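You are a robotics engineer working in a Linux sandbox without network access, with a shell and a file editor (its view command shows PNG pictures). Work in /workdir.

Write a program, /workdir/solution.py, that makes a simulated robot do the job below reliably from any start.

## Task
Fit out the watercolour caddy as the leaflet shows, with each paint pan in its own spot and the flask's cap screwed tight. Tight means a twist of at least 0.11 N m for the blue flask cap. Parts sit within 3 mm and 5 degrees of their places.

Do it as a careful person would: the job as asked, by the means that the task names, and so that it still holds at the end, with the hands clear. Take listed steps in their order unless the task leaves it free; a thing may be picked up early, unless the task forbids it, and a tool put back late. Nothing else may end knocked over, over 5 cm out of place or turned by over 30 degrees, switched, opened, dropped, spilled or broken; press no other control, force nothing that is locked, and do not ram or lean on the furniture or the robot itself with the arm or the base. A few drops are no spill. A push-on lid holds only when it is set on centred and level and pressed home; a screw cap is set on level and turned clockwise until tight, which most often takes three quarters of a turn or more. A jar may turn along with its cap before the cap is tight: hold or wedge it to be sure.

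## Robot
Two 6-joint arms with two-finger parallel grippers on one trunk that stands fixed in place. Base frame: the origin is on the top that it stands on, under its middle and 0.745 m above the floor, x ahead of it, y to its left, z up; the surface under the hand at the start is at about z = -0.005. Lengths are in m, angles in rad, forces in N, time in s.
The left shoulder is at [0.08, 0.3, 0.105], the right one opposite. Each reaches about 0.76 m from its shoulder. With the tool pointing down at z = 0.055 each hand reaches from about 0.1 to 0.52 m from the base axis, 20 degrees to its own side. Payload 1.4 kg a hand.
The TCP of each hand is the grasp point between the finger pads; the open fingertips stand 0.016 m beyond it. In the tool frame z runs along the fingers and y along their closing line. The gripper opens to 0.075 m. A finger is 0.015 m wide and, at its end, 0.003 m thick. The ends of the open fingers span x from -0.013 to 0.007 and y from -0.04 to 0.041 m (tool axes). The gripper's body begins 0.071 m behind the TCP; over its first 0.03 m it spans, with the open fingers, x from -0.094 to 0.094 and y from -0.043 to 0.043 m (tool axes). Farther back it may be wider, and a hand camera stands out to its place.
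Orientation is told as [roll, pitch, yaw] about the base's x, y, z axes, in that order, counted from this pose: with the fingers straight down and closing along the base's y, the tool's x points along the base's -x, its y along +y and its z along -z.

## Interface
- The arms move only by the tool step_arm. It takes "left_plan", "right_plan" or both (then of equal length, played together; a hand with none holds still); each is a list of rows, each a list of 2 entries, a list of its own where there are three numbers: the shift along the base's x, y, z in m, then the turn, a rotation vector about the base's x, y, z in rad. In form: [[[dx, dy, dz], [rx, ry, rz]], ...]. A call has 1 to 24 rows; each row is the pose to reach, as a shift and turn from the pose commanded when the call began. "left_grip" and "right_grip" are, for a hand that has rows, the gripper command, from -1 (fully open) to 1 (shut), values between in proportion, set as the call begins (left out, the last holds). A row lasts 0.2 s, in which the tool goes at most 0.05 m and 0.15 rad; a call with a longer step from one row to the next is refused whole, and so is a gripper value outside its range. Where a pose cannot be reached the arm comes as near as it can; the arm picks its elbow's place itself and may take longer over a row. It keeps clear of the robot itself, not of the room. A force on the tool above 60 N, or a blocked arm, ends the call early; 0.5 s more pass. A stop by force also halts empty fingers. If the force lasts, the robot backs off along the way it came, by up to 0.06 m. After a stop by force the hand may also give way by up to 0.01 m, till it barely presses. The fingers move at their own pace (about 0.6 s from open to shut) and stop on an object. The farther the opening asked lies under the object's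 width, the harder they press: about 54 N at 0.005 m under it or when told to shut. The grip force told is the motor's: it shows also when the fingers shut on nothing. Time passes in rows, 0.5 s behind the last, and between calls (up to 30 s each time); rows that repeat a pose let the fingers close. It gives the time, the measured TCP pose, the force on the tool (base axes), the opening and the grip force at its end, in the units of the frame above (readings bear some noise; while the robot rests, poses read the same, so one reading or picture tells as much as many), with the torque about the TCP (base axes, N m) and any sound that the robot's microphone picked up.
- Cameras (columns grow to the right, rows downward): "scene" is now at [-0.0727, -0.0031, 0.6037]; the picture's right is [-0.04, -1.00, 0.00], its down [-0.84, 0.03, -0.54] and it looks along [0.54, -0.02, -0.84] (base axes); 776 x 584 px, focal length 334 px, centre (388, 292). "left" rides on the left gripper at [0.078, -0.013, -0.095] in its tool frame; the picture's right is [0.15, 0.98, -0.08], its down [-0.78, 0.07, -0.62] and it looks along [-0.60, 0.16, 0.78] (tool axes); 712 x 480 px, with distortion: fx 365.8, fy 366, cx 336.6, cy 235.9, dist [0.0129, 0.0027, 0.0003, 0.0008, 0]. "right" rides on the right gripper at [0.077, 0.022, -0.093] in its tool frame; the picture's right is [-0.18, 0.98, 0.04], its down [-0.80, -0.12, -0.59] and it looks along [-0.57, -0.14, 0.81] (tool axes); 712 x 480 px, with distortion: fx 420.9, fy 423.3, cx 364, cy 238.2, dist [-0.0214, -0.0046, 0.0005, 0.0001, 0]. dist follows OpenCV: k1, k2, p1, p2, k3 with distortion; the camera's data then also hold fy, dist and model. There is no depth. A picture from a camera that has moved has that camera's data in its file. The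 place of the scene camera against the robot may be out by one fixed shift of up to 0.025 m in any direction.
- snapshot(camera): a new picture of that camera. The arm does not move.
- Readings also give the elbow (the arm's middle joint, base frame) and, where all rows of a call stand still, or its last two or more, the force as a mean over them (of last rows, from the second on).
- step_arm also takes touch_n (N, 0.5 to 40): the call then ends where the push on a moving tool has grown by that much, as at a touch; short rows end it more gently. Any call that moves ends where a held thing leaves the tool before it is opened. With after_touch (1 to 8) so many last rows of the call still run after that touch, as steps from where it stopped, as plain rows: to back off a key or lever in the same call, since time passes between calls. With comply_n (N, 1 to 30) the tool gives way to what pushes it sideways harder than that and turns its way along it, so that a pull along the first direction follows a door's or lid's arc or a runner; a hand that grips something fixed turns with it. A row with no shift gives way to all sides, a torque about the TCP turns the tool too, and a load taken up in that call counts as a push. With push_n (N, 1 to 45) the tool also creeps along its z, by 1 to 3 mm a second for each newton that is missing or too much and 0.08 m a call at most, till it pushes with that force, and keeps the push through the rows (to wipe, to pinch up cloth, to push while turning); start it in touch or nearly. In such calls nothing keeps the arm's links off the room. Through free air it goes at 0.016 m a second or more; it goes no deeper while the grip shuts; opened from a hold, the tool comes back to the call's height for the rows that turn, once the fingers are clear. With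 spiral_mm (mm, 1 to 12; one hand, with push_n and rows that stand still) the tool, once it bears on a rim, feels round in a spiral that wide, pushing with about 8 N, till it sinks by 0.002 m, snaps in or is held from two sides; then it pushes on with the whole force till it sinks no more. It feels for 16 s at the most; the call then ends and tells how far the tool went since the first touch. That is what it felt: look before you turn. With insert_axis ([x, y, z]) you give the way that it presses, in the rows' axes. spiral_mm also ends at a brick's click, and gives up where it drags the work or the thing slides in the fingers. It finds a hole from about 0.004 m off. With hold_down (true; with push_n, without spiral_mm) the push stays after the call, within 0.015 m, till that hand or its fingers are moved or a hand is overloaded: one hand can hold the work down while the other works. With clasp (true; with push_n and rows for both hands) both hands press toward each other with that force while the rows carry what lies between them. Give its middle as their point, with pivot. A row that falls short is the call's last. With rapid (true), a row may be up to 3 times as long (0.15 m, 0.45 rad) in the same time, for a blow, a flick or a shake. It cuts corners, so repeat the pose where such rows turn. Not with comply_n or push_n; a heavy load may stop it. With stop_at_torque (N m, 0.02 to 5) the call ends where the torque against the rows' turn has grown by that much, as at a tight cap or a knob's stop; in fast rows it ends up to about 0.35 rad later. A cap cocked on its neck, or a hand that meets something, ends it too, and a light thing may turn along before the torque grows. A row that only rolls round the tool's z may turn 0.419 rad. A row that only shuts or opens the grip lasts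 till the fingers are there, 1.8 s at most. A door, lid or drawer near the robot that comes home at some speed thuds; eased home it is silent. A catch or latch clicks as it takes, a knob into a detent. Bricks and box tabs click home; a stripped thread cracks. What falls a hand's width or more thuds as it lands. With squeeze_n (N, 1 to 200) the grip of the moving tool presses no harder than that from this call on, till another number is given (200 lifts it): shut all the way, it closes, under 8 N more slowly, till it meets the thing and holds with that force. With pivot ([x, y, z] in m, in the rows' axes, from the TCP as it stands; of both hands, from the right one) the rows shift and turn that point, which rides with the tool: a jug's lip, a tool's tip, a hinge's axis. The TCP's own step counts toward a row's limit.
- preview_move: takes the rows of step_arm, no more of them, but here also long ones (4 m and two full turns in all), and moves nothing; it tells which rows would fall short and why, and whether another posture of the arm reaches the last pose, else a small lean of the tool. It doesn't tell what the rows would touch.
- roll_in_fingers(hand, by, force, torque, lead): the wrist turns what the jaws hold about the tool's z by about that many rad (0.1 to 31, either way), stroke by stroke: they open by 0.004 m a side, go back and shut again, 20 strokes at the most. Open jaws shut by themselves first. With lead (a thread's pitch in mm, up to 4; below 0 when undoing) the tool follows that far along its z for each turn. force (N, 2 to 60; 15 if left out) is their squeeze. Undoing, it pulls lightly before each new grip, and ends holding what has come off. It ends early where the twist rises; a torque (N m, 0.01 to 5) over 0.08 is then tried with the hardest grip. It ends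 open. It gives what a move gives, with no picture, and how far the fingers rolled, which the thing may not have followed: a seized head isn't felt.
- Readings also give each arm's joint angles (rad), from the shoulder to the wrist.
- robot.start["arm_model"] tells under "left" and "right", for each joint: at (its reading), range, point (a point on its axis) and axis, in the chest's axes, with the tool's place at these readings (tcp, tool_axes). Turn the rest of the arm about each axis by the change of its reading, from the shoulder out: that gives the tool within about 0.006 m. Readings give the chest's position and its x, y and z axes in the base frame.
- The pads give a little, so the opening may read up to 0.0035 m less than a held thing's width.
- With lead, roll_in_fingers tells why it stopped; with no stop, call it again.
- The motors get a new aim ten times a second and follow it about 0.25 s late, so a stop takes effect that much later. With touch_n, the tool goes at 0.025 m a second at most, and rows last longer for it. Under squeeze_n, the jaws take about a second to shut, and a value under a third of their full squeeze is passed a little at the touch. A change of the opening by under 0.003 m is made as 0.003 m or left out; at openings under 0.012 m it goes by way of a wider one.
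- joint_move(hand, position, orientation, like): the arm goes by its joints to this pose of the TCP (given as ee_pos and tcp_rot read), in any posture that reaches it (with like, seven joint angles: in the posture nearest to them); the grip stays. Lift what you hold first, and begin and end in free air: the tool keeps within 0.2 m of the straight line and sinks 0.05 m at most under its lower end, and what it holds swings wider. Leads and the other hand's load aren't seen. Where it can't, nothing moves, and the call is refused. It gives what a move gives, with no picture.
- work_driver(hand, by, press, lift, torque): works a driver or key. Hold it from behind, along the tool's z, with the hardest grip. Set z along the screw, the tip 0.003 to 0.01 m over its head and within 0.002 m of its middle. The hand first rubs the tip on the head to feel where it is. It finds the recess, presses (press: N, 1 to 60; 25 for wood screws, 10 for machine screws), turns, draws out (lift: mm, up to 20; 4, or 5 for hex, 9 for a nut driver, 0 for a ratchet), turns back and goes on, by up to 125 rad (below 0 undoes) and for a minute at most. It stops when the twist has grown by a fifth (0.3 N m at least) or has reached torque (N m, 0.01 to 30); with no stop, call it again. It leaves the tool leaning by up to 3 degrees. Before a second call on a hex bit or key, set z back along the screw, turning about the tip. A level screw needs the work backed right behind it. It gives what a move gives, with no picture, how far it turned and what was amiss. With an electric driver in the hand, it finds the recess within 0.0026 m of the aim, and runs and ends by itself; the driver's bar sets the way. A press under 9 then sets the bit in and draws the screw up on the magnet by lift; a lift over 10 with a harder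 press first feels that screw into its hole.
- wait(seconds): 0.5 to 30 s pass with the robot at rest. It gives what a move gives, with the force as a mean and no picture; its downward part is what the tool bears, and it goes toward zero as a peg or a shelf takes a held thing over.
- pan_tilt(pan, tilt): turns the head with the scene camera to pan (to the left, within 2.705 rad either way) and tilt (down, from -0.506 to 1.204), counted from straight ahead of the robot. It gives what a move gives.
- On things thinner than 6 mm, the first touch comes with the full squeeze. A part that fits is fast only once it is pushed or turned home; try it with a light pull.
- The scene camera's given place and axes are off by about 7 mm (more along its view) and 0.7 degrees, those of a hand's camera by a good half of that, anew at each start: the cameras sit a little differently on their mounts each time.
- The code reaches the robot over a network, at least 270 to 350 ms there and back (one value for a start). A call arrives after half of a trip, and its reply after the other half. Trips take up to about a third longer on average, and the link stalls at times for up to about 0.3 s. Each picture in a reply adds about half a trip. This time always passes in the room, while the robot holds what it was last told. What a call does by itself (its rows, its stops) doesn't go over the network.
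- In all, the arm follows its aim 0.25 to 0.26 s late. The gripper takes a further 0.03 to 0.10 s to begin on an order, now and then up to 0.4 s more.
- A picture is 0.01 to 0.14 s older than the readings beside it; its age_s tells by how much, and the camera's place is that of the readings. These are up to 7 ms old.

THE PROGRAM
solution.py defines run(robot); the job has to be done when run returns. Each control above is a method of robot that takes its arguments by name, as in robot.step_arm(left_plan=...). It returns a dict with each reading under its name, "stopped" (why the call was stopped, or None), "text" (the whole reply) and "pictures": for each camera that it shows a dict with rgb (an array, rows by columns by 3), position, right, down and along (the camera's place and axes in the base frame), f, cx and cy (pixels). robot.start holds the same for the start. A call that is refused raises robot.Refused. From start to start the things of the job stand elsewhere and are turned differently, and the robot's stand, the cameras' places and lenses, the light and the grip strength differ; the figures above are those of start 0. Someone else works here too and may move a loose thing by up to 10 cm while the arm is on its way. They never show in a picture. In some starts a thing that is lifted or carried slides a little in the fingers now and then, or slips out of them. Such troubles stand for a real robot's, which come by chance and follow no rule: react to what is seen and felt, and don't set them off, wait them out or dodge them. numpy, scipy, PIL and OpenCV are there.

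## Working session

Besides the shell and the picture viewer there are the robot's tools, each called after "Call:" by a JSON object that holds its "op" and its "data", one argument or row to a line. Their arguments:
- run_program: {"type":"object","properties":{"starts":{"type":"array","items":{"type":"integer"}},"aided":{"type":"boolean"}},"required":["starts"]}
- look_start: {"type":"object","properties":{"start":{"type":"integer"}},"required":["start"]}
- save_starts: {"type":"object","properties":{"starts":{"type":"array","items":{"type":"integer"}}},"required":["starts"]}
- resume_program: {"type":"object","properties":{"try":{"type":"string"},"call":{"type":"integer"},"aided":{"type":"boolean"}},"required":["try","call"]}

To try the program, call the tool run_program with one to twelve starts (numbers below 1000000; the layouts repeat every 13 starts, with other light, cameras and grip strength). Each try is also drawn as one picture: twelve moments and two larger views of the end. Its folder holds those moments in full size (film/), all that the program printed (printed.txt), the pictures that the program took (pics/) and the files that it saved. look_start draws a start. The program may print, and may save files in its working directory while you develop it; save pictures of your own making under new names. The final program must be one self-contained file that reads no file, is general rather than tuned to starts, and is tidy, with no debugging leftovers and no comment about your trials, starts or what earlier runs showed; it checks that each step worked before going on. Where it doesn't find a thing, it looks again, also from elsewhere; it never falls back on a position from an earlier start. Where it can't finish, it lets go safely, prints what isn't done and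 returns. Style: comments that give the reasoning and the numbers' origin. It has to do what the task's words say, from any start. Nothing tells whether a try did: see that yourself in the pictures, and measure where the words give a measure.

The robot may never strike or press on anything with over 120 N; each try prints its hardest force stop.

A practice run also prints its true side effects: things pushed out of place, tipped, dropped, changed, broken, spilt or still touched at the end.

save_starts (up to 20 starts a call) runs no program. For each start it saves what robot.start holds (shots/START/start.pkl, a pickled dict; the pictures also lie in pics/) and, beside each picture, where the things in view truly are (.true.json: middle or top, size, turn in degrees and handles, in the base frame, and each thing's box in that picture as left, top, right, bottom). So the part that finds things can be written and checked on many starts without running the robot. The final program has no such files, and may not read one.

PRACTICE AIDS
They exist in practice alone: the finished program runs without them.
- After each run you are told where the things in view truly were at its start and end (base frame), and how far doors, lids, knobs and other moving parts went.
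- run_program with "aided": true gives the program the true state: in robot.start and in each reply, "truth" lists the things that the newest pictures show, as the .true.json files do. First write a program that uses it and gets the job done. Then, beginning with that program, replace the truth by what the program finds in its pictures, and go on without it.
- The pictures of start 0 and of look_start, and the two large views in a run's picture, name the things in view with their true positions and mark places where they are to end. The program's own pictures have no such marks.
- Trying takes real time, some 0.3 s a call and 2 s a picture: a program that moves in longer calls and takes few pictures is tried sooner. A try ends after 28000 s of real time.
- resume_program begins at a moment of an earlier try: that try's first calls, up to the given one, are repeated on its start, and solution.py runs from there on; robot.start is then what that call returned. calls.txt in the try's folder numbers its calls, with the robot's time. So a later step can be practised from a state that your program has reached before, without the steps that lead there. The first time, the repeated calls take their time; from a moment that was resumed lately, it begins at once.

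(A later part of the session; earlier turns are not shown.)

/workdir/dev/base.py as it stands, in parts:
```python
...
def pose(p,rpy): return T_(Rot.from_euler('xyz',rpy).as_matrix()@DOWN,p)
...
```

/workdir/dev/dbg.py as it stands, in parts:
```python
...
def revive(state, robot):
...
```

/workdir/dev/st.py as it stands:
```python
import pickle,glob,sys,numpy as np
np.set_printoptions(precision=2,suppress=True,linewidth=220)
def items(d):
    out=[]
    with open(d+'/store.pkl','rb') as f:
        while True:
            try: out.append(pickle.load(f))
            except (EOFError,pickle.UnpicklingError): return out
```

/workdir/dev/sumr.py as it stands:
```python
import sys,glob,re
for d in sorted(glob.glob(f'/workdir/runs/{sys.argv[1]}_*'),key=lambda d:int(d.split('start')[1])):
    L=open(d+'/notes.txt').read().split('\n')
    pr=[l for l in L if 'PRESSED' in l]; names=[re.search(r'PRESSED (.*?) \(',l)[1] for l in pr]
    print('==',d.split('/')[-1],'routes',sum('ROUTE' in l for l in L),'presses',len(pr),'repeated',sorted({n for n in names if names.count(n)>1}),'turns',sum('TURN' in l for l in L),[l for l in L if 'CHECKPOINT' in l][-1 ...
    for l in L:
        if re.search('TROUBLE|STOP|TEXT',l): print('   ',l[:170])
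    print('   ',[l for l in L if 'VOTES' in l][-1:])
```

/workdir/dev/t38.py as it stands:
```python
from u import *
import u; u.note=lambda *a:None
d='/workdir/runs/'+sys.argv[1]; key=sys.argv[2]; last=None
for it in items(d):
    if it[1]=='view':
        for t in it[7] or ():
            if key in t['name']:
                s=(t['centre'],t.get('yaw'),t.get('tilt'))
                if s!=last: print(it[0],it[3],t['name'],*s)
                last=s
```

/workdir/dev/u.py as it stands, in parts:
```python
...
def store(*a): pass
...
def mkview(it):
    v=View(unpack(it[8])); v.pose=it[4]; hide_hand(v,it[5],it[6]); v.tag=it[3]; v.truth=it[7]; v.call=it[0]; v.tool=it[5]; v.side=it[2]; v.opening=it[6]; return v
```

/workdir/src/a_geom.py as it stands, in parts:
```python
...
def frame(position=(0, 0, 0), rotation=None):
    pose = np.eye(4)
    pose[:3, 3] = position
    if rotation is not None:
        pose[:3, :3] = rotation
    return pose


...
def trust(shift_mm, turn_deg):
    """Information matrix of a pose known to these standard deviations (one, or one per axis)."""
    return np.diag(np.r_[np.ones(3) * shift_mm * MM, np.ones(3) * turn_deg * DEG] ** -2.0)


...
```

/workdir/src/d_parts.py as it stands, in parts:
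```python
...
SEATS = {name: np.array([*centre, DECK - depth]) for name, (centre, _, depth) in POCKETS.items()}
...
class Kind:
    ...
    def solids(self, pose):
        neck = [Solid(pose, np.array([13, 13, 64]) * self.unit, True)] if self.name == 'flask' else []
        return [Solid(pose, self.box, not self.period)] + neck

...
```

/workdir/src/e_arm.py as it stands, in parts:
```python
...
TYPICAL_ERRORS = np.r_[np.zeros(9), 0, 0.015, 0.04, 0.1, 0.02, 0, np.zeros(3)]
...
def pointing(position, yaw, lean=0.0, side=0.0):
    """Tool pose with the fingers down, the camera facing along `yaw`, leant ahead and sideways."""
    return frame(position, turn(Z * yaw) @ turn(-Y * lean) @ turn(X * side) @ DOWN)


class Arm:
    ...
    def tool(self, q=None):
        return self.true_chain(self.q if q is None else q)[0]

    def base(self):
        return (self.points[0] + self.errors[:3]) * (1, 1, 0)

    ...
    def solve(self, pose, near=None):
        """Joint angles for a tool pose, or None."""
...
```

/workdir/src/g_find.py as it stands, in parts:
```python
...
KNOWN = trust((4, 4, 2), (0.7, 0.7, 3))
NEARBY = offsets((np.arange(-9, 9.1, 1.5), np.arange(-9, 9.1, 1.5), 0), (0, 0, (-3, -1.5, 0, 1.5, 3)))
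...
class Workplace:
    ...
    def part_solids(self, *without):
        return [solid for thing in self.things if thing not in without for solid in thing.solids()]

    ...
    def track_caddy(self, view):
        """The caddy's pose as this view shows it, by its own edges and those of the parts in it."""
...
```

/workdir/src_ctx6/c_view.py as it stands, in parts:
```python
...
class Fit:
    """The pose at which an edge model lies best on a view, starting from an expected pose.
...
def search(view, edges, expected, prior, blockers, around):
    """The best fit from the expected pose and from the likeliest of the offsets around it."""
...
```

Call:
{"op": "run_program", "data": {
  "starts": [72,73,74,75,76,77],
  "aided": true
}}

```text
start 72: the program crashed; ended at 564 s after 256 calls; force stops 0; side effects: wj paints yellow is still touched; picture: runs/026_start72/film.png
truly, at the start (base frame, m): walnut watercolour caddy middle [0.281, 0.116, 0.019], turned -93.0 degrees; black pan rack middle [0.424, 0.081, 0.011], turned -92.0 degrees; black pan rack middle [0.416, -0.253, 0.011], turned 82.0 degrees; yellow paint pan middle [0.311, -0.158, 0.011], turned -12.0 degrees; orange paint pan middle [0.303, 0.308, 0.011], turned -143.0 degrees; red paint pan middle [0.251, 0.32, 0.011], turned 73.0 degrees; pink paint pan middle [0.364, 0.348, 0.011], turned -164.0 degrees; purple paint pan middle [0.288, -0.235, 0.011], turned -2.0 degrees; blue paint pan middle [0.247, -0.166, 0.011], turned 46.0 degrees; teal paint pan middle [0.224, -0.235, 0.011], turned 36.0 degrees; green paint pan middle [0.323, 0.378, 0.011], turned -108.0 degrees; beige paint pan middle [0.352, -0.243, 0.011], turned -163.0 degrees; brown paint pan middle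 [0.353, -0.165, 0.011], turned -122.0 degrees; grey paint pan middle [0.263, 0.354, 0.011], turned 88.0 degrees; black paint pan middle [0.369, 0.285, 0.011], turned 60.0 degrees; square water flask middle [0.338, -0.291, 0.033], turned -8.0 degrees
truly, at the end (base frame, m): walnut watercolour caddy middle [0.282, 0.116, 0.019], turned -93.0 degrees; black pan rack middle [0.352, 0.188, 0.027], turned -93.0 degrees; black pan rack middle [0.298, 0.157, 0.024], turned 87.0 degrees; yellow paint pan middle [0.166, 0.468, 0.116], turned 150.0 degrees; orange paint pan middle [0.303, 0.308, 0.011], turned -143.0 degrees; red paint pan middle [0.251, 0.32, 0.011], turned 73.0 degrees; pink paint pan middle [0.364, 0.348, 0.011], turned -164.0 degrees; purple paint pan middle [0.288, -0.235, 0.011], turned -2.0 degrees; blue paint pan middle [0.247, -0.166, 0.011], turned 46.0 degrees; teal paint pan middle [0.224, -0.235, 0.011], turned 36.0 degrees; green paint pan middle [0.323, 0.378, 0.011], turned -108.0 degrees; beige paint pan middle [0.352, -0.243, 0.011], turned -163.0 degrees; brown paint pan middle [0.353, -0.165, 0.011], turned -122.0 degrees; grey paint pan middle [0.263, 0.354, 0.011], turned 88.0 degrees; black paint pan middle [0.369, 0.285, 0.011], turned 60.0 degrees; square water flask middle [0.338, -0.291, 0.033], turned -8.0 degrees
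While fitting the yellow pan: the yellow pan does not sit in its place.
While fitting the yellow pan: the caddy is not where it was.
Giving up: 'NoneType' object has no attribute 'relax'.
Traceback (most recent call last):
  File "solution.py", line 1722, in run
    job.assemble()
    ~~~~~~~~~~~~^^
  File "solution.py", line 1704, in assemble
    self.persist(f'fitting the {name}', lambda: self.fit_in(name))
    ~~~~~~~~~~~~^^^^^^^^^^^^^^^^^^^^^^^^^^^^^^^^^^^^^^^^^^^^^^^^^^
  File "solution.py", line 1674, in persist
    self.recover(attempt > 1)
    ~~~~~~~~~~~~^^^^^^^^^^^^^
  File "solution.py", line 1660, in recover
    self.let_go()
    ~~~~~~~~~~~^^
  File "solution.py", line 1645, in let_go
    arm.relax(0)
    ^^^^^^^^^
AttributeError: 'NoneType' object has no attribute 'relax'
Traceback (most recent call last):
  File "solution.py", line 1820, in run
    cv2.setNumThreads(1); _run(Counted(robot)); robot.pan_tilt(pan=0.3, tilt=1.0)
                          ~~~~^^^^^^^^^^^^^^^^
  File "solution.py", line 1727, in run
    job.withdraw()
    ~~~~~~~~~~~~^^
  File "solution.py", line 1713, in withdraw
    self.let_go()
    ~~~~~~~~~~~^^
  File "solution.py", line 1645, in let_go
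    arm.relax(0)
    ^^^^^^^^^
AttributeError: 'NoneType' object has no attribute 'relax'

start 73: the program ran to its end; ended at 1825 s after 834 calls; force stops 0; side effects: none; picture: runs/026_start73/film.png
truly, at the start (base frame, m): walnut watercolour caddy middle [0.265, 0.118, 0.022], turned -94.0 degrees; black pan rack middle [0.414, 0.104, 0.014], turned -100.0 degrees; black pan rack middle [0.377, -0.257, 0.014], turned 91.0 degrees; yellow paint pan middle [0.38, 0.3, 0.014], turned 61.0 degrees; orange paint pan middle [0.269, -0.221, 0.014], turned -124.0 degrees; red paint pan middle [0.259, 0.289, 0.014], turned 88.0 degrees; pink paint pan middle [0.32, 0.369, 0.014], turned 35.0 degrees; purple paint pan middle [0.212, -0.156, 0.014], turned -165.0 degrees; blue paint pan middle [0.284, -0.159, 0.014], turned 145.0 degrees; teal paint pan middle [0.324, -0.244, 0.014], turned -92.0 degrees; green paint pan middle [0.289, 0.331, 0.014], turned 104.0 degrees; beige paint pan middle [0.33, -0.165, 0.014], turned -35.0 degrees; brown paint pan middle [0.226, 0.393, 0.014], turned 159.0 degrees; grey paint pan middle [0.219, -0.213, 0.014], turned -36.0 degrees; black paint pan middle [0.387, 0.362, 0.014], turned -140.0 degrees; square water flask middle [0.315, -0.318, 0.036], turned -99.0 degrees
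truly, at the end (base frame, m): walnut watercolour caddy middle [0.267, 0.12, 0.022], turned -94.0 degrees; black pan rack middle [0.338, 0.157, 0.027], turned 86.0 degrees; black pan rack middle [0.285, 0.161, 0.027], turned 86.0 degrees; yellow paint pan middle [0.343, 0.218, 0.036], turned 86.0 degrees; orange paint pan middle [0.341, 0.194, 0.036], turned -94.0 degrees; red paint pan middle [0.339, 0.17, 0.036], turned -94.0 degrees; pink paint pan middle [0.337, 0.145, 0.036], turned -94.0 degrees; purple paint pan middle [0.335, 0.121, 0.036], turned -94.0 degrees; blue paint pan middle [0.334, 0.096, 0.036], turned -94.0 degrees; teal paint pan middle [0.289, 0.222, 0.036], turned 86.0 degrees; green paint pan middle [0.287, 0.198, 0.036], turned 86.0 degrees; beige paint pan middle [0.285, 0.173, 0.036], turned 86.0 degrees; brown paint pan middle [0.284, 0.149, 0.036], turned 86.0 degrees; grey paint pan middle [0.282, 0.125, 0.036], turned 86.0 degrees; black paint pan middle [0.28, 0.101, 0.036], turned 86.0 degrees; square water flask middle [0.323, 0.026, 0.043], turned 175.0 degrees
While fitting the orange pan: the left arm was stopped: stopped in row 5 (left hand): the held thing left the tool; the commanded pose is now the measured one.
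The cap is tight at 0.21 N m.
The caddy is fitted out.

start 74: the program crashed; ended at 56 s after 27 calls; force stops 0; side effects: none; picture: runs/026_start74/film.png
truly, at the start (base frame, m): walnut watercolour caddy middle [0.266, 0.175, 0.023], turned -83.0 degrees; black pan rack middle [0.414, 0.175, 0.014], turned 98.0 degrees; black pan rack middle [0.441, -0.157, 0.014], turned 91.0 degrees; yellow paint pan middle [0.296, 0.433, 0.014], turned -18.0 degrees; orange paint pan middle [0.267, -0.117, 0.014], turned -130.0 degrees; red paint pan middle [0.27, 0.369, 0.014], turned 148.0 degrees; pink paint pan middle [0.33, -0.159, 0.014], turned 171.0 degrees; purple paint pan middle [0.39, -0.074, 0.014], turned 100.0 degrees; teal paint pan middle [0.206, 0.373, 0.014], turned -152.0 degrees; beige paint pan middle [0.33, -0.115, 0.014], turned -69.0 degrees; brown paint pan middle [0.333, 0.387, 0.014], turned -161.0 degrees; grey paint pan middle [0.388, -0.139, 0.014], turned -97.0 degrees; black paint pan middle [0.288, -0.157, 0.014], turned 119.0 degrees; square water flask middle [0.379, -0.229, 0.037], turned 85.0 degrees; small rinsing cup middle [0.473, -0.271, 0.025], turned 169.0 degrees; twin mixing dish middle [0.295, -0.319, 0.015], turned 18.0 degrees
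truly, at the end (base frame, m): walnut watercolour caddy middle [0.266, 0.175, 0.023], turned -83.0 degrees; black pan rack middle [0.414, 0.175, 0.014], turned 98.0 degrees; black pan rack middle [0.441, -0.157, 0.014], turned 91.0 degrees; yellow paint pan middle [0.296, 0.433, 0.014], turned -18.0 degrees; orange paint pan middle [0.267, -0.117, 0.014], turned -130.0 degrees; red paint pan middle [0.27, 0.369, 0.014], turned 148.0 degrees; pink paint pan middle [0.33, -0.159, 0.014], turned 171.0 degrees; purple paint pan middle [0.39, -0.074, 0.014], turned 100.0 degrees; blue paint pan middle [0.187, 0.418, 0.014], turned 167.0 degrees; teal paint pan middle [0.206, 0.373, 0.014], turned -152.0 degrees; green paint pan middle [0.233, 0.418, 0.014], turned -147.0 degrees; beige paint pan middle [0.33, -0.115, 0.014], turned -69.0 degrees; grey paint pan middle [0.388, -0.139, 0.014], turned -97.0 degrees; black paint pan middle [0.288, -0.157, 0.014], turned 119.0 degrees; square water flask middle [0.379, -0.229, 0.037], turned 85.0 degrees; small rinsing cup middle [0.473, -0.271, 0.025], turned 169.0 degrees
 _wrapit
    result = getattr(arr, method)(*args, **kwds)
    return um.clip(a, min, max, out=out, **kwargs)
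           ~~~~~~~^^^^^^^^^^^^^^^^^^^^^^^^^^^^^^^^
TypeError: '>=' not supported between instances of 'NoneType' and 'float'
Traceback (most recent call last):
  File "solution.py", line 1820, in run
    cv2.setNumThreads(1); _run(Counted(robot)); robot.pan_tilt(pan=0.3, tilt=1.0)
                          ~~~~^^^^^^^^^^^^^^^^
  File "solution.py", line 1727, in run
    job.withdraw()
    ~~~~~~~~~~~~^^
  File "solution.py", line 1715, in withdraw
    self.park(self.busy)
    ~~~~~~~~~^^^^^^^^^^^
  File "solution.py", line 1282, in park
    self.travel(arm, arm.solve(pointing(arm.base() + turn(Z * bearing) @ (0.2, 0, 0.13), bearing)))
    ~~~~~~~~~~~^^^^^^^^^^^^^^^^^^^^^^^^^^^^^^^^^^^^^^^^^^^^^^^^^^^^^^^^^^^^^^^^^^^^^^^^^^^^^^^^^^^^
  File "solution.py", line 1294, in travel
    corners = [arm.raised(q, height - arm.tool(q)[2, 3]) for q in (arm.q, goal)]
               ~~~~~~~~~~^^^^^^^^^^^^^^^^^^^^^^^^^^^^^^^
  File "solution.py", line 669, in raised
    np.clip(q, self.low, self.high), bounds=(self.low, self.high), max_nfev=12).x
    ~~~~~~~^^^^^^^^^^^^^^^^^^^^^^^^
TypeError: '>=' not supported between instances of 'NoneType' and 'float'

start 75: the program ran to its end; ended at 1876 s after 847 calls; force stops 0; side effects: none; picture: runs/026_start75/film.png
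truly, at the start (base frame, m): walnut watercolour caddy middle [0.275, 0.174, 0.02], turned -86.0 degrees; black pan rack middle [0.425, 0.176, 0.01], turned 94.0 degrees; black pan rack middle [0.448, -0.163, 0.01], turned -86.0 degrees; yellow paint pan middle [0.206, 0.356, 0.01], turned 58.0 degrees; orange paint pan middle [0.233, 0.408, 0.01], turned 46.0 degrees; red paint pan middle [0.27, -0.098, 0.01], turned -93.0 degrees; pink paint pan middle [0.341, 0.409, 0.01], turned 122.0 degrees; purple paint pan middle [0.288, 0.358, 0.01], turned 70.0 degrees; blue paint pan middle [0.389, -0.169, 0.01], turned 128.0 degrees; teal paint pan middle [0.32, -0.118, 0.01], turned -175.0 degrees; green paint pan middle [0.328, -0.167, 0.01], turned -92.0 degrees; beige paint pan middle [0.375, -0.114, 0.01], turned 69.0 degrees; brown paint pan middle [0.265, -0.155, 0.01], turned -128.0 degrees; grey paint pan middle [0.361, 0.365, 0.01], turned 63.0 degrees; black paint pan middle [0.276, 0.429, 0.01], turned 97.0 degrees; square water flask middle [0.369, -0.253, 0.036], turned 74.0 degrees
truly, at the end (base frame, m): walnut watercolour caddy middle [0.276, 0.174, 0.02], turned -86.0 degrees; black pan rack middle [0.35, 0.228, 0.025], turned 94.0 degrees; black pan rack middle [0.289, 0.224, 0.025], turned -86.0 degrees; yellow paint pan middle [0.345, 0.298, 0.036], turned 94.0 degrees; orange paint pan middle [0.347, 0.27, 0.036], turned -86.0 degrees; red paint pan middle [0.349, 0.242, 0.036], turned -86.0 degrees; pink paint pan middle [0.351, 0.214, 0.036], turned 94.0 degrees; purple paint pan middle [0.353, 0.186, 0.036], turned -86.0 degrees; blue paint pan middle [0.354, 0.158, 0.036], turned -86.0 degrees; teal paint pan middle [0.284, 0.294, 0.036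], turned 94.0 degrees; green paint pan middle [0.286, 0.266, 0.036], turned -86.0 degrees; beige paint pan middle [0.288, 0.238, 0.036], turned 94.0 degrees; brown paint pan middle [0.29, 0.21, 0.036], turned -86.0 degrees; grey paint pan middle [0.292, 0.182, 0.036], turned -86.0 degrees; black paint pan middle [0.294, 0.154, 0.036], turned -86.0 degrees; square water flask middle [0.354, 0.077, 0.043], turned 3.0 degrees
While fitting the near rack: the right arm was stopped: stopped in row 21 (right hand): the held thing left the tool; the commanded pose is now the measured one.
The cap is tight at 0.21 N m.
While fitting the eraser: the eraser is not where it was.
The caddy is fitted out.

start 76: the program ran to its end; ended at 1715 s after 797 calls; force stops 0; side effects: none; picture: runs/026_start76/film.png
truly, at the start (base frame, m): walnut watercolour caddy middle [0.287, 0.103, 0.018], turned -96.0 degrees; black pan rack middle [0.434, 0.098, 0.009], turned 77.0 degrees; black pan rack middle [0.378, -0.248, 0.009], turned 85.0 degrees; yellow paint pan middle [0.27, 0.368, 0.009], turned -161.0 degrees; orange paint pan middle [0.266, -0.223, 0.009], turned 168.0 degrees; red paint pan middle [0.218, -0.169, 0.009], turned -93.0 degrees; pink paint pan middle [0.324, 0.381, 0.009], turned -135.0 degrees; purple paint pan middle [0.208, -0.225, 0.009], turned 58.0 degrees; blue paint pan middle [0.409, 0.286, 0.009], turned -122.0 degrees; teal paint pan middle [0.316, -0.173, 0.009], turned -113.0 degrees; green paint pan middle [0.269, 0.289, 0.009], turned 53.0 degrees; beige paint pan middle [0.311, -0.216, 0.009], turned 132.0 degrees; brown paint pan middle [0.35, 0.281, 0.009], turned 137.0 degrees; grey paint pan middle [0.274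, -0.166, 0.009], turned 3.0 degrees; black paint pan middle [0.401, 0.385, 0.009], turned -65.0 degrees; square water flask middle [0.32, -0.29, 0.032], turned -103.0 degrees
truly, at the end (base frame, m): walnut watercolour caddy middle [0.287, 0.104, 0.018], turned -96.0 degrees; black pan rack middle [0.361, 0.14, 0.023], turned -96.0 degrees; black pan rack middle [0.307, 0.145, 0.023], turned 84.0 degrees; yellow paint pan middle [0.368, 0.202, 0.032], turned -96.0 degrees; orange paint pan middle [0.365, 0.177, 0.032], turned -96.0 degrees; red paint pan middle [0.363, 0.152, 0.032], turned -96.0 degrees; pink paint pan middle [0.36, 0.127, 0.032], turned 84.0 degrees; purple paint pan middle [0.357, 0.103, 0.032], turned 84.0 degrees; blue paint pan middle [0.354, 0.077, 0.032], turned 84.0 degrees; teal paint pan middle [0.313, 0.207, 0.032], turned 84.0 degrees; green paint pan middle [0.31, 0.182, 0.032], turned -96.0 degrees; beige paint pan middle [0.308, 0.158, 0.032], turned 84.0 degrees; brown paint pan middle [0.305, 0.132, 0.032], turned 84.0 degrees; grey paint pan middle [0.303, 0.108, 0.032], turned 84.0 degrees; black paint pan middle [0.3, 0.083, 0.032], turned 84.0 degrees; square water flask middle [0.341, 0.006, 0.039], turned 173.0 degrees
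The cap is tight at 0.21 N m.
The caddy is fitted out.

start 77: the program ran to its end; ended at 1773 s after 829 calls; force stops 0; side effects: none; picture: runs/026_start77/film.png
truly, at the start (base frame, m): walnut watercolour caddy middle [0.256, 0.143, 0.026], turned -91.0 degrees; black pan rack middle [0.396, 0.165, 0.017], turned 86.0 degrees; black pan rack middle [0.396, -0.24, 0.017], turned 81.0 degrees; orange paint pan middle [0.344, -0.146, 0.017], turned -96.0 degrees; red paint pan middle [0.356, 0.331, 0.017], turned 135.0 degrees; pink paint pan middle [0.294, -0.2, 0.017], turned 172.0 degrees; purple paint pan middle [0.256, 0.406, 0.017], turned -5.0 degrees; blue paint pan middle [0.297, 0.329, 0.017], turned -111.0 degrees; teal paint pan middle [0.336, 0.403, 0.017], turned -104.0 degrees; green paint pan middle [0.236, 0.346, 0.017], turned -143.0 degrees; beige paint pan middle [0.347, -0.194, 0.017], turned -135.0 degrees; brown paint pan middle [0.214, -0.185, 0.017], turned 163.0 degrees; grey paint pan middle [0.277, -0.15, 0.017], turned 48.0 degrees; black paint pan middle [0.223, -0.14, 0.017], turned -54.0 degrees; square water flask middle [0.324, -0.263, 0.041], turned -40.0 degrees; small rinsing cup middle [0.41, -0.358, 0.028], turned 81.0 degrees
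truly, at the end (base frame, m): walnut watercolour caddy middle [0.257, 0.144, 0.026], turned -91.0 degrees; black pan rack middle [0.328, 0.187, 0.031], turned -91.0 degrees; black pan rack middle [0.272, 0.188, 0.031], turned 89.0 degrees; yellow paint pan middle [0.329, 0.25, 0.041], turned 89.0 degrees; orange paint pan middle [0.329, 0.225, 0.041], turned -91.0 degrees; red paint pan middle [0.328, 0.199, 0.041], turned 89.0 degrees; pink paint pan middle [0.328, 0.174, 0.041], turned 89.0 degrees; purple paint pan middle [0.327, 0.149, 0.041], turned -91.0 degrees; blue paint pan middle [0.327, 0.123, 0.041], turned 89.0 degrees; teal paint pan middle [0.273, 0.251, 0.041], turned 89.0 degrees; green paint pan middle [0.273, 0.226, 0.041], turned 89.0 degrees; beige paint pan middle [0.273, 0.201, 0.041], turned -91.0 degrees; brown paint pan middle [0.272, 0.175, 0.041], turned 89.0 degrees; grey paint pan middle [0.272, 0.15, 0.041], turned -91.0 degrees; black paint pan middle [0.271, 0.125, 0.041], turned -91.0 degrees; square water flask middle [0.319, 0.05, 0.048], turned 88.0 degrees
The cap is tight at 0.25 N m.
The caddy is fitted out.
```

```bash
cd /workdir; python3 dev/sumr.py 026 | cut -c1-190; grep -v " play " runs/026_start74/notes.txt | cut -c1-230 | head -32
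```

```text
== 026_start72 routes 6 presses 3 repeated [] turns 0 ['[252] CHECKPOINT trouble cpu 57 t 554']
    [240] TROUBLE the yellow pan does not sit in its place
    [252] TROUBLE the caddy is not where it was
    ['[240] VOTES [-1.]']
== 026_start73 routes 26 presses 20 repeated [] turns 34 ['[811] CHECKPOINT brush cpu 79 t 1762']
    [231] TEXT stopped in row 5 (left hand): the held thing left the tool; the commanded pose is now the measured one
    [231] STOP left stopped in row 5 (left hand): the held thing left the tool; the commanded pose is now the measured one
    [231] TROUBLE the left arm was stopped: stopped in row 5 (left hand): the held thing left the tool; the commanded pose is now the measured one
    ['[828] VOTES [5. 7. 7. 7. 6. 7. 5. 5. 7. 7. 5. 6. 5. 6. 6. 6. 6.]']
== 026_start74 routes 0 presses 0 repeated [] turns 0 []
    []
== 026_start75 routes 28 presses 21 repeated ['cap'] turns 30 ['[819] CHECKPOINT brush cpu 80 t 1806']
    [144] TEXT stopped in row 21 (right hand): the held thing left the tool; the commanded pose is now the measured one
    [144] STOP right stopped in row 21 (right hand): the held thing left the tool; the commanded pose is now the measured one
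    [144] TROUBLE the right arm was stopped: stopped in row 21 (right hand): the held thing left the tool; the commanded pose is now the measured one
    [684] TROUBLE the eraser is not where it was
    ['[841] VOTES [ 8.  4.  7.  9.  9.  8.  6.  6.  9. 10.  9.  8.  9.  7.  6.  9.  8.]']
== 026_start76 routes 26 presses 20 repeated [] turns 37 ['[773] CHECKPOINT brush cpu 73 t 1648']
    ['[791] VOTES [5. 7. 8. 7. 7. 6. 7. 7. 7. 6. 6. 4. 6. 5. 5. 7. 4.]']
== 026_start77 routes 26 presses 22 repeated ['cap'] turns 37 ['[804] CHECKPOINT brush cpu 74 t 1709']
    ['[823] VOTES [3. 8. 5. 8. 6. 6. 8. 6. 6. 8. 8. 6. 7. 6. 7. 6. 8.]']
[4] caddy in scene [0.647 0.282 0.174 0.105 1.   ] 0.917 1.0
[24] mount left [-2.   0.6 -2.7  0.7 -1.6  0.5] 0.935
[24] sight left 0.931 0.569 [-31.  16. -24.  45.  95.  18.]
[24] sight left 0.875 0.765 [-22.  28.  -6.  51.  75.  27.]
[24] sight left 0.435 0.624 [-39.   6.   3.  -7. 151.  23.]
[24] sight left 0.841 0.805 [-26.  25. -19.  51.  86.  23.]
[24] sight left 0.912 0.739 [-29.  12. -18.  31.  94.  21.]
[24] sight left 0.907 0.743 [-21.  24. -14.  53.  74.  28.]
[24] sight left 0.927 0.701 [-32.   8. -20.  35.  98.  22.]
[24] sight left 0.922 0.697 [-38. -10.  -0.  -7.  96.  29.]
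[24] sight left 0.453 0.646 [ 19.   7.  -7.  15. -47.  37.]
[24] sight left 0.666 0.894 [-40. -10. -17. -33. 114.   9.]
[24] calib [0.5 1.  0.5 0.4 1.4 0.7 0.9 5.9] [array([  7.,   5.,  -4.,  28.,  -5.,  -8., -73.,  25.,  -1.,  -0.,  20.,   6.,  60.,  21.,  -0.,  -1.,   0.,   0.])]
[24] sight left 0.931 0.569 [-0.  1. -0.  2.  3.  1.]
[24] sight left 0.875 0.765 [ 0. -1. -0. -8.  0. -4.]
[24] sight left 0.961 0.615 [-0. -1. -1. -0. -1. -3.]
[24] sight left 0.875 0.796 [ 0.  0.  0. -0.  2. -1.]
[24] sight left 0.912 0.739 [-0. -0.  0. -1. -0. -0.]
[24] sight left 0.907 0.743 [ 2. -1.  0. -8. -0.  1.]
[24] sight left 0.927 0.701 [-0.  1. -1.  5.  3.  2.]
[24] sight left 0.925 0.697 [-1. -0. -1.  3.  2. -4.]
[24] sight left 0.922 0.553 [ 0.  1. -0. -2.  2.  2.]
[24] sight left 0.886 0.889 [-2. -1. -1.  5.  9. -6.]
[24] calib [0.4 1.1 0.6 0.3 0.6 1.4 0.6 0.6 0.8 1.2] [array([  7.,   5.,  -4.,  28.,  -5.,  -3., -78.,  24.,  -1.,   0.,  15.,   3.,  47.,  30.,  -0.,  -1.,   0.,  -1.])]
[26] grip left w 75.0 [ 0.3 -0.6 -0.1] [0. 0. 0.]
```

```bash
cd /workdir; awk -F'[][]' '$2>=118' runs/026_start72/notes.txt | cut -c1-170 | grep -v "COLOUR\| play \|grip \|touch\|press2\|guess\|drag" | head -64; cd dev; python3 t38.py 026_start72 "rack" | awk '$0 !~ /0.416, -0.253/' | head -24
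```

```text
[120] stray rack [-1.5  0.   1.7 -0.  -1.6  0. ] gap 0.006 cost 0.715 dw -0.7
[122] held rack 0.757 0.799 [  0.8   0.2  -0.9   3.8 -11.4  -3.8]
[122] caddy 0.93 149 [-0.8 -0.7  1.1 -3.4  0.2 -5. ]
[124] held rack 0.754 0.788 [ 0.1  0.  -0.3  0.5  3.7  1.9]
[124] caddy 0.874 162 [0.9 1.7 0.1 0.5 1.1 4.5]
[124] STAGE far rack left (1, 0) (1, 1) look [-6.8 -7.2 13.1] ('TRUE', array([-7.2, 17.4, 11.9]), 5) [-0.6  0.3 -1.6]
[126] FELT -0.06
[128] STAGE far rack left (1, 0) (1, 1) press [-0.7  5.5  0.9]  [ 0.4 -0.8  5.4]
[129] PRESSED far rack (1, 1) [  0.9  -5.2   2.5 -24.1   5.4   0.2] [-0.1 -1.4  7.2]
[135] caddy 0.678 421 [-0.1  4.6 -0.6  0.8  3.3 -5. ]
[135] SEATED far rack 0.688 0.954 off 3.87 [-0.4  1.6  2.1 35.7  7.2 -1.1] ('TRUE', array([-1. , 31.7, -0.1]), 3)
[141] caddy 0.645 500 [ 0.7  0.4  0.2 -2.1  4.6  5.3]
[141] SEATED far rack 0.804 1.0 off 3.347 [-0.1  0.9  2.1 25.4 -1.4  2.4] ('TRUE', array([-1. , 31.7, -0.1]), 3)
[141] caddy 0.501 420 [ -1.5   2.1   1.7  27.6  -7.2 -10.2]
[141] SEATED far rack 0.769 1.0 off 1.535 [ 0.1  0.1 -0.5 18.5  6.4  9.5] ('TRUE', array([-1. , 31.7, -0.1]), 3)
[141] caddy 0.45 344 [-0.7 -3.8  5.   9.4 32.4 13. ]
[141] SEATED far rack 0.629 0.992 off 1.813 [  0.6   0.4   0.3  25.6 -23.7  -9. ] ('TRUE', array([-1. , 31.7, -0.1]), 3)
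[141] VOTES [1.]
[141] CHECKPOINT far rack cpu 53 t 325
[141] ROUTE near rack right False 0.461 0.6 (1, 0)
[145] track rack 0.804 0.981 [ -2.3  -2.1  -1.  -12.6  -7.5  -8.2] z -1.0
[152] stray rack [-0.8  0.  -0.2 -0.   2.5 -0. ] gap 0.006 cost 0.463 dw -0.5
[154] held rack 0.937 0.776 [-1.  -0.1 -0.2 -1.2 12.5 -0.2]
[158] ROUTE near rack left True 0.563 0.876 (1, 0)
[162] track rack 0.88 0.913 [ 1.6 -2.9  4.7  8.  13.6 -3.6] z 4.7
[169] stray rack [-1.3 -0.   2.6  0.  -0.1  0. ] gap 0.006 cost 0.597 dw -0.8
[171] held rack 0.829 0.818 [-2.   0.2 -0.1  0.9 -9.7  8. ]
[171] caddy 0.658 324 [  0.2   1.6   0.8  19.5  -3.2 -22.9]
[174] held rack 0.829 0.818 [-0.1 -0.   0.1 -0.7 -1.   0.1]
[174] caddy 0.669 307 [ 0.8  0.9  0.6 19.2 -7.2  2.3]
[174] STAGE near rack left (1, 0) (1, 1) look [-4.9 -7.7 11.1] ('TRUE', array([-5.2, -0.3, 12.9]), 4) [-0.3  1.  -1.5]
[178] FELT -1.923
[180] STAGE near rack left (1, 0) (1, 1) press [ 0.3 -4.8 -0.4]  [-0.4 -1.7  2.7]
[180] PRESSED near rack (1, 1) [-0.3  4.8  1.3 21.9  2.9  7.3] [-0.4 -1.7  2.7]
[186] caddy 0.515 574 [ 1.3 -0.7  1.1  4.3 -1.1 12.3]
[186] SEATED near rack 0.88 0.965 off 5.639 [ 0.1 -5.7 -0.4 -6.3  3.2  3.2] ('TRUE', array([ 0.7,  1. , -0.1]), 0)
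[192] caddy 0.629 648 [-0.6 -4.7 -1.   3.4  3.5 -0. ]
[192] SEATED near rack 0.915 1.0 off 1.158 [-0.1  0.3  0.6  9.7 -1.9  5.7] ('TRUE', array([ 0.7,  1. , -0.1]), 0)
[192] caddy 0.632 638 [-1.7 -0.3 -0.9  5.8  8.3 -1. ]
[192] SEATED near rack 0.853 0.981 off 0.821 [ 0.1  0.2  0.3 10.4 -4.   2.6] ('TRUE', array([ 0.7,  1. , -0.1]), 0)
[192] caddy 0.571 676 [ 2.1 -1.2  0.4 -1.1 -4.4  5.7]
[192] SEATED near rack 0.887 1.0 off 0.415 [-0.1  0.1  0.2  3.8  0.6  3.7] ('TRUE', array([ 0.7,  1. , -0.1]), 0)
[192] VOTES [3.]
[192] CHECKPOINT near rack cpu 55 t 431
[192] ROUTE yellow pan right False 0.43 0.663 (1, 0)
[195] track yellow pan 0.903 1.0 [ -1.1  -1.9  -0.2  -3.8  -2.3 -17. ] z 0.2
[199] stray yellow pan [-0.6  0.   0.9 -0.   1.1  0. ] gap 0.006 cost 0.434 dw -0.8
[201] held yellow pan 0.967 0.651 [ 0.7 -0.1  0.3  3.3 57.5 -3. ]
[205] ROUTE yellow pan left True 0.499 0.808 (1, 0)
[210] track yellow pan 0.722 1.0 [ 1.8 -6.   0.4 -1.  -0.8 16.5] z 0.4
[217] stray yellow pan [-0.4 -0.  -0.6  0.   1.9  0. ] gap 0.006 cost 0.516 dw -0.7
[219] held yellow pan 0.492 0.578 [  0.3  -0.1  -1.4   2.  -33.4  -2.4]
[219] caddy 0.763 444 [-1.8  0.7 -0.8  3.8  5.7 -4.1]
[222] held yellow pan 0.699 0.578 [ 1.2  0.1 -1.6  1.1  8.4 -2.7]
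[222] caddy 0.702 465 [ 0.   0.1 -1.2  3.   4.8  0.7]
[222] STAGE yellow pan left (1, 0) (1, 1) look [-3.6 -3.4 13.9] ('TRUE', array([-3.4, -2.1, 14.6]), 10) [ 1.  -0.1  0. ]
[224] FELT 4.951
[226] STAGE yellow pan left (1, 0) (1, 1) press [1.5 3.9 1.4]  [-1.2 -0.5  3. ]
[227] PRESSED yellow pan (1, 1) [ -1.7  -3.4   2.3 -12.7  19.4  -0.9] [-0.2 -0.1  5. ]
[233] caddy 0.651 570 [ 1.  -0.3 -1.   4.   0.8 -5.7]
[233] SEATED yellow pan 0.526 1.0 off 5.57 [-0.1  5.3  1.4 -7.4 -1.2 -2.1] ('TRUE', array([-0.9,  8.1,  4.6]), 3)
[240] caddy 0.62 676 [ 0.3  0.8 -1.9  5.2  1.1  2.7]
[240] SEATED yellow pan 0.876 1.0 off 6.86 [-2.7  6.2  0.9 -6.4  7.7 -0.6] ('TRUE', array([-0.9,  8.1,  4.6]), 3)
[240] caddy 0.6 196 [ -3.2   8.7   3.3  24.7   1.9 -18. ]
52 survey black pan rack [0.424, 0.081, 0.011] -92.0 0
54 survey black pan rack [0.424, 0.081, 0.011] -92.0 0
56 survey black pan rack [0.424, 0.081, 0.011] -92.0 0
58 survey black pan rack [0.424, 0.081, 0.011] -92.0 0
60 survey black pan rack [0.424, 0.081, 0.011] -92.0 0
62 survey black pan rack [0.424, 0.081, 0.011] -92.0 0
64 survey black pan rack [0.424, 0.081, 0.011] -92.0 0
66 survey black pan rack [0.424, 0.081, 0.011] -92.0 0
68 survey black pan rack [0.424, 0.081, 0.011] -92.0 0
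70 survey black pan rack [0.424, 0.081, 0.011] -92.0 0
72 survey black pan rack [0.424, 0.081, 0.011] -92.0 0
74 survey black pan rack [0.424, 0.081, 0.011] -92.0 0
76 survey black pan rack [0.424, 0.081, 0.011] -92.0 0
78 survey black pan rack [0.424, 0.081, 0.011] -92.0 0
80 survey black pan rack [0.424, 0.081, 0.011] -92.0 0
82 survey black pan rack [0.424, 0.081, 0.011] -92.0 0
85 survey black pan rack [0.424, 0.081, 0.011] -92.0 0
88 survey black pan rack [0.424, 0.081, 0.011] -92.0 0
94 survey black pan rack [0.424, 0.081, 0.011] -92.0 0
96 survey black pan rack [0.424, 0.081, 0.011] -92.0 0
113 survey black pan rack [0.424, 0.081, 0.011] -92.0 0
115 take rack black pan rack [0.417, 0.111, 0.011] -92.0 0
122 insert far rack black pan rack [0.354, 0.18, 0.051] -92.0 0
124 insert far rack black pan rack [0.344, 0.172, 0.039] -93.0 5
```

```bash
cd /workdir; cat > dev/t39.py <<'EOF'
from u import *
import u; u.note=lambda *a:None
REP={'rack':(26.04,52.08,78.1),'dish':(36,),'brush':(12,24,36,48)}
for d in sorted(glob.glob('/workdir/runs/02[56]_start*')):
    its=items(d) if os.path.exists(d+'/store.pkl') else []
    job=None; out=[]
    for it in its:
        if it[1]=='check': job=revive(it[3],None)
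        if it[1]=='view' and job and it[3].split()[0] in('take','check') and it[3].split()[-1] in REP:
            v=mkview(it); m=job.map; kn=it[3].split()[-1]; k=m.kinds[kn]
            if it[3].startswith('take'):
                c=[t for t in m.things if t.kind is k and not t.seated]
                if not c: continue
                t=min(c,key=lambda t:np.linalg.norm(t.pose[:2,3]-v.tool[:2,3]))
                if np.linalg.norm(t.pose[:2,3]-v.tool[:2,3])>.02: continue
                E,P,pr,B=k.edges,t.pose,KNOWN+k.steady,m.part_solids(t)
            else:
                try: C=m.track_caddy(v)
                except Trouble: out.append('lost'); continue
                E,P,pr,B=k.seated_edges,C@frame(SEATS[it[3][6:]]*m.unit),trust((4,4,1),(1,1,3)),[s for t in m.things if t.seated for s in t.solids()]
            f=search(v,E,P,pr,B,NEARBY)
            R=[(lambda g:(g.quality*g.count/max(1,f.quality*f.count),g.quality/max(.01,f.quality),s))(Fit(v,E,f.pose@frame(s*Y*m.unit),pr,B)) for r in REP[kn] for s in (r,-r)]
            b=max(R); out.append('%s %s q%.2f r%.2f/%.2f@%d'%(it[3][0],kn[0],f.quality,*b))
    print(d[-7:],'; '.join(out))
job=revive([it for it in its if it[1]=='check'][0][3],None); a=job.arms[0]; a.errors=TYPICAL_ERRORS
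for r,z in((.2,.13),(.24,.13),(.24,.08)): print(a.solve(pointing(a.base()+(r,0,z),0)))
print(a.low,a.high)
EOF
cd dev; python3 t39.py 2>&1 | head -20
```

```text
start71 t r q0.85 r0.94/0.78@-26; c r q0.84 r0.94/0.82@-26; t r q0.60 r1.06/0.78@-26; c r q0.82 r1.02/0.88@-26; t d q0.01 r1.81/1.81@-36; c d q0.98 r0.47/0.47@36; t b q0.43 r1.04/0.93@-24; t b q0.45 r0.99/1.01@-12; c b q0.62 r0.80/0.85@12; c b q0.62 r0.81/0.81@24; c b q0.73 r0.74/0.74@-12; c b q0.72 r0.68/0.68@24
start72 t r q0.53 r1.05/1.28@-26; c r q0.69 r1.01/1.21@26; c r q0.80 r0.93/1.08@26; c r q0.77 r1.11/1.17@26; c r q0.46 r1.28/1.26@26; t r q0.80 r0.84/0.83@-26; c r q0.87 r0.86/1.03@26; c r q0.87 r0.87/0.87@-26; c r q0.88 r0.85/0.92@-26; c r q0.88 r0.84/0.85@-26
start73 t r q0.82 r0.99/0.83@-26; c r q0.79 r1.00/0.85@-26; t r q0.86 r0.98/0.82@26; c r q0.82 r0.99/0.84@-26; t d q0.91 r0.43/0.43@-36; c d q0.99 r0.51/0.51@-36; t b q0.82 r0.92/0.86@-12; c b q0.75 r0.84/0.89@12; c b q0.73 r0.80/0.80@24; c b q0.78 r0.80/0.80@12; c b q0.43 r1.23/1.23@12
start74 
start75 t r q0.81 r0.96/0.80@-26; c r q0.80 r0.99/0.82@-26; t r q0.91 r0.98/0.90@-26; c r q0.80 r1.02/0.86@-26; t d q0.84 r0.41/0.64@36; c d q0.96 r0.47/0.47@-36; t b q0.80 r0.85/0.98@24; c b q0.56 r0.98/0.91@-12; c b q0.62 r0.83/0.83@24; c b q0.74 r0.82/0.82@24; c b q0.87 r0.62/0.39@36; c b q0.71 r0.79/0.71@-24
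start76 t r q0.82 r0.97/0.81@-26; c r q0.85 r1.01/0.85@-26; t r q0.85 r0.97/0.83@-26; c r q0.89 r0.98/0.84@-26; t d q0.95 r0.45/0.45@-36; c d q0.99 r0.45/0.45@-36; t b q0.82 r0.88/0.83@-12; c b q0.72 r0.91/0.96@12; c b q0.65 r0.72/0.72@-12; c b q0.57 r0.84/0.84@-12; c b q0.50 r0.89/0.89@24
start77 t r q0.85 r0.98/0.82@-26; c r q0.86 r0.98/0.84@-26; t r q0.80 r0.97/0.80@-26; c r q0.88 r0.93/0.82@-26; t d q0.98 r0.40/0.40@-36; c d q0.99 r0.50/0.49@-36; t b q0.84 r0.84/0.79@-12; c b q0.74 r0.90/0.85@-12; c b q0.77 r0.69/0.80@24; c b q0.59 r0.78/0.78@24; c b q0.60 r0.81/0.81@24
[-0.   -0.11  1.9   1.34  1.57 -0.  ]
[-0.    0.04  1.75  1.34  1.57 -0.  ]
[-0.    0.06  1.93  1.14  1.57 -0.  ]
[-2.55 -1.51  0.06 -1.51  0.06 -2.03] [2.99 2.03 3.02 1.51 3.08 2.03]
```

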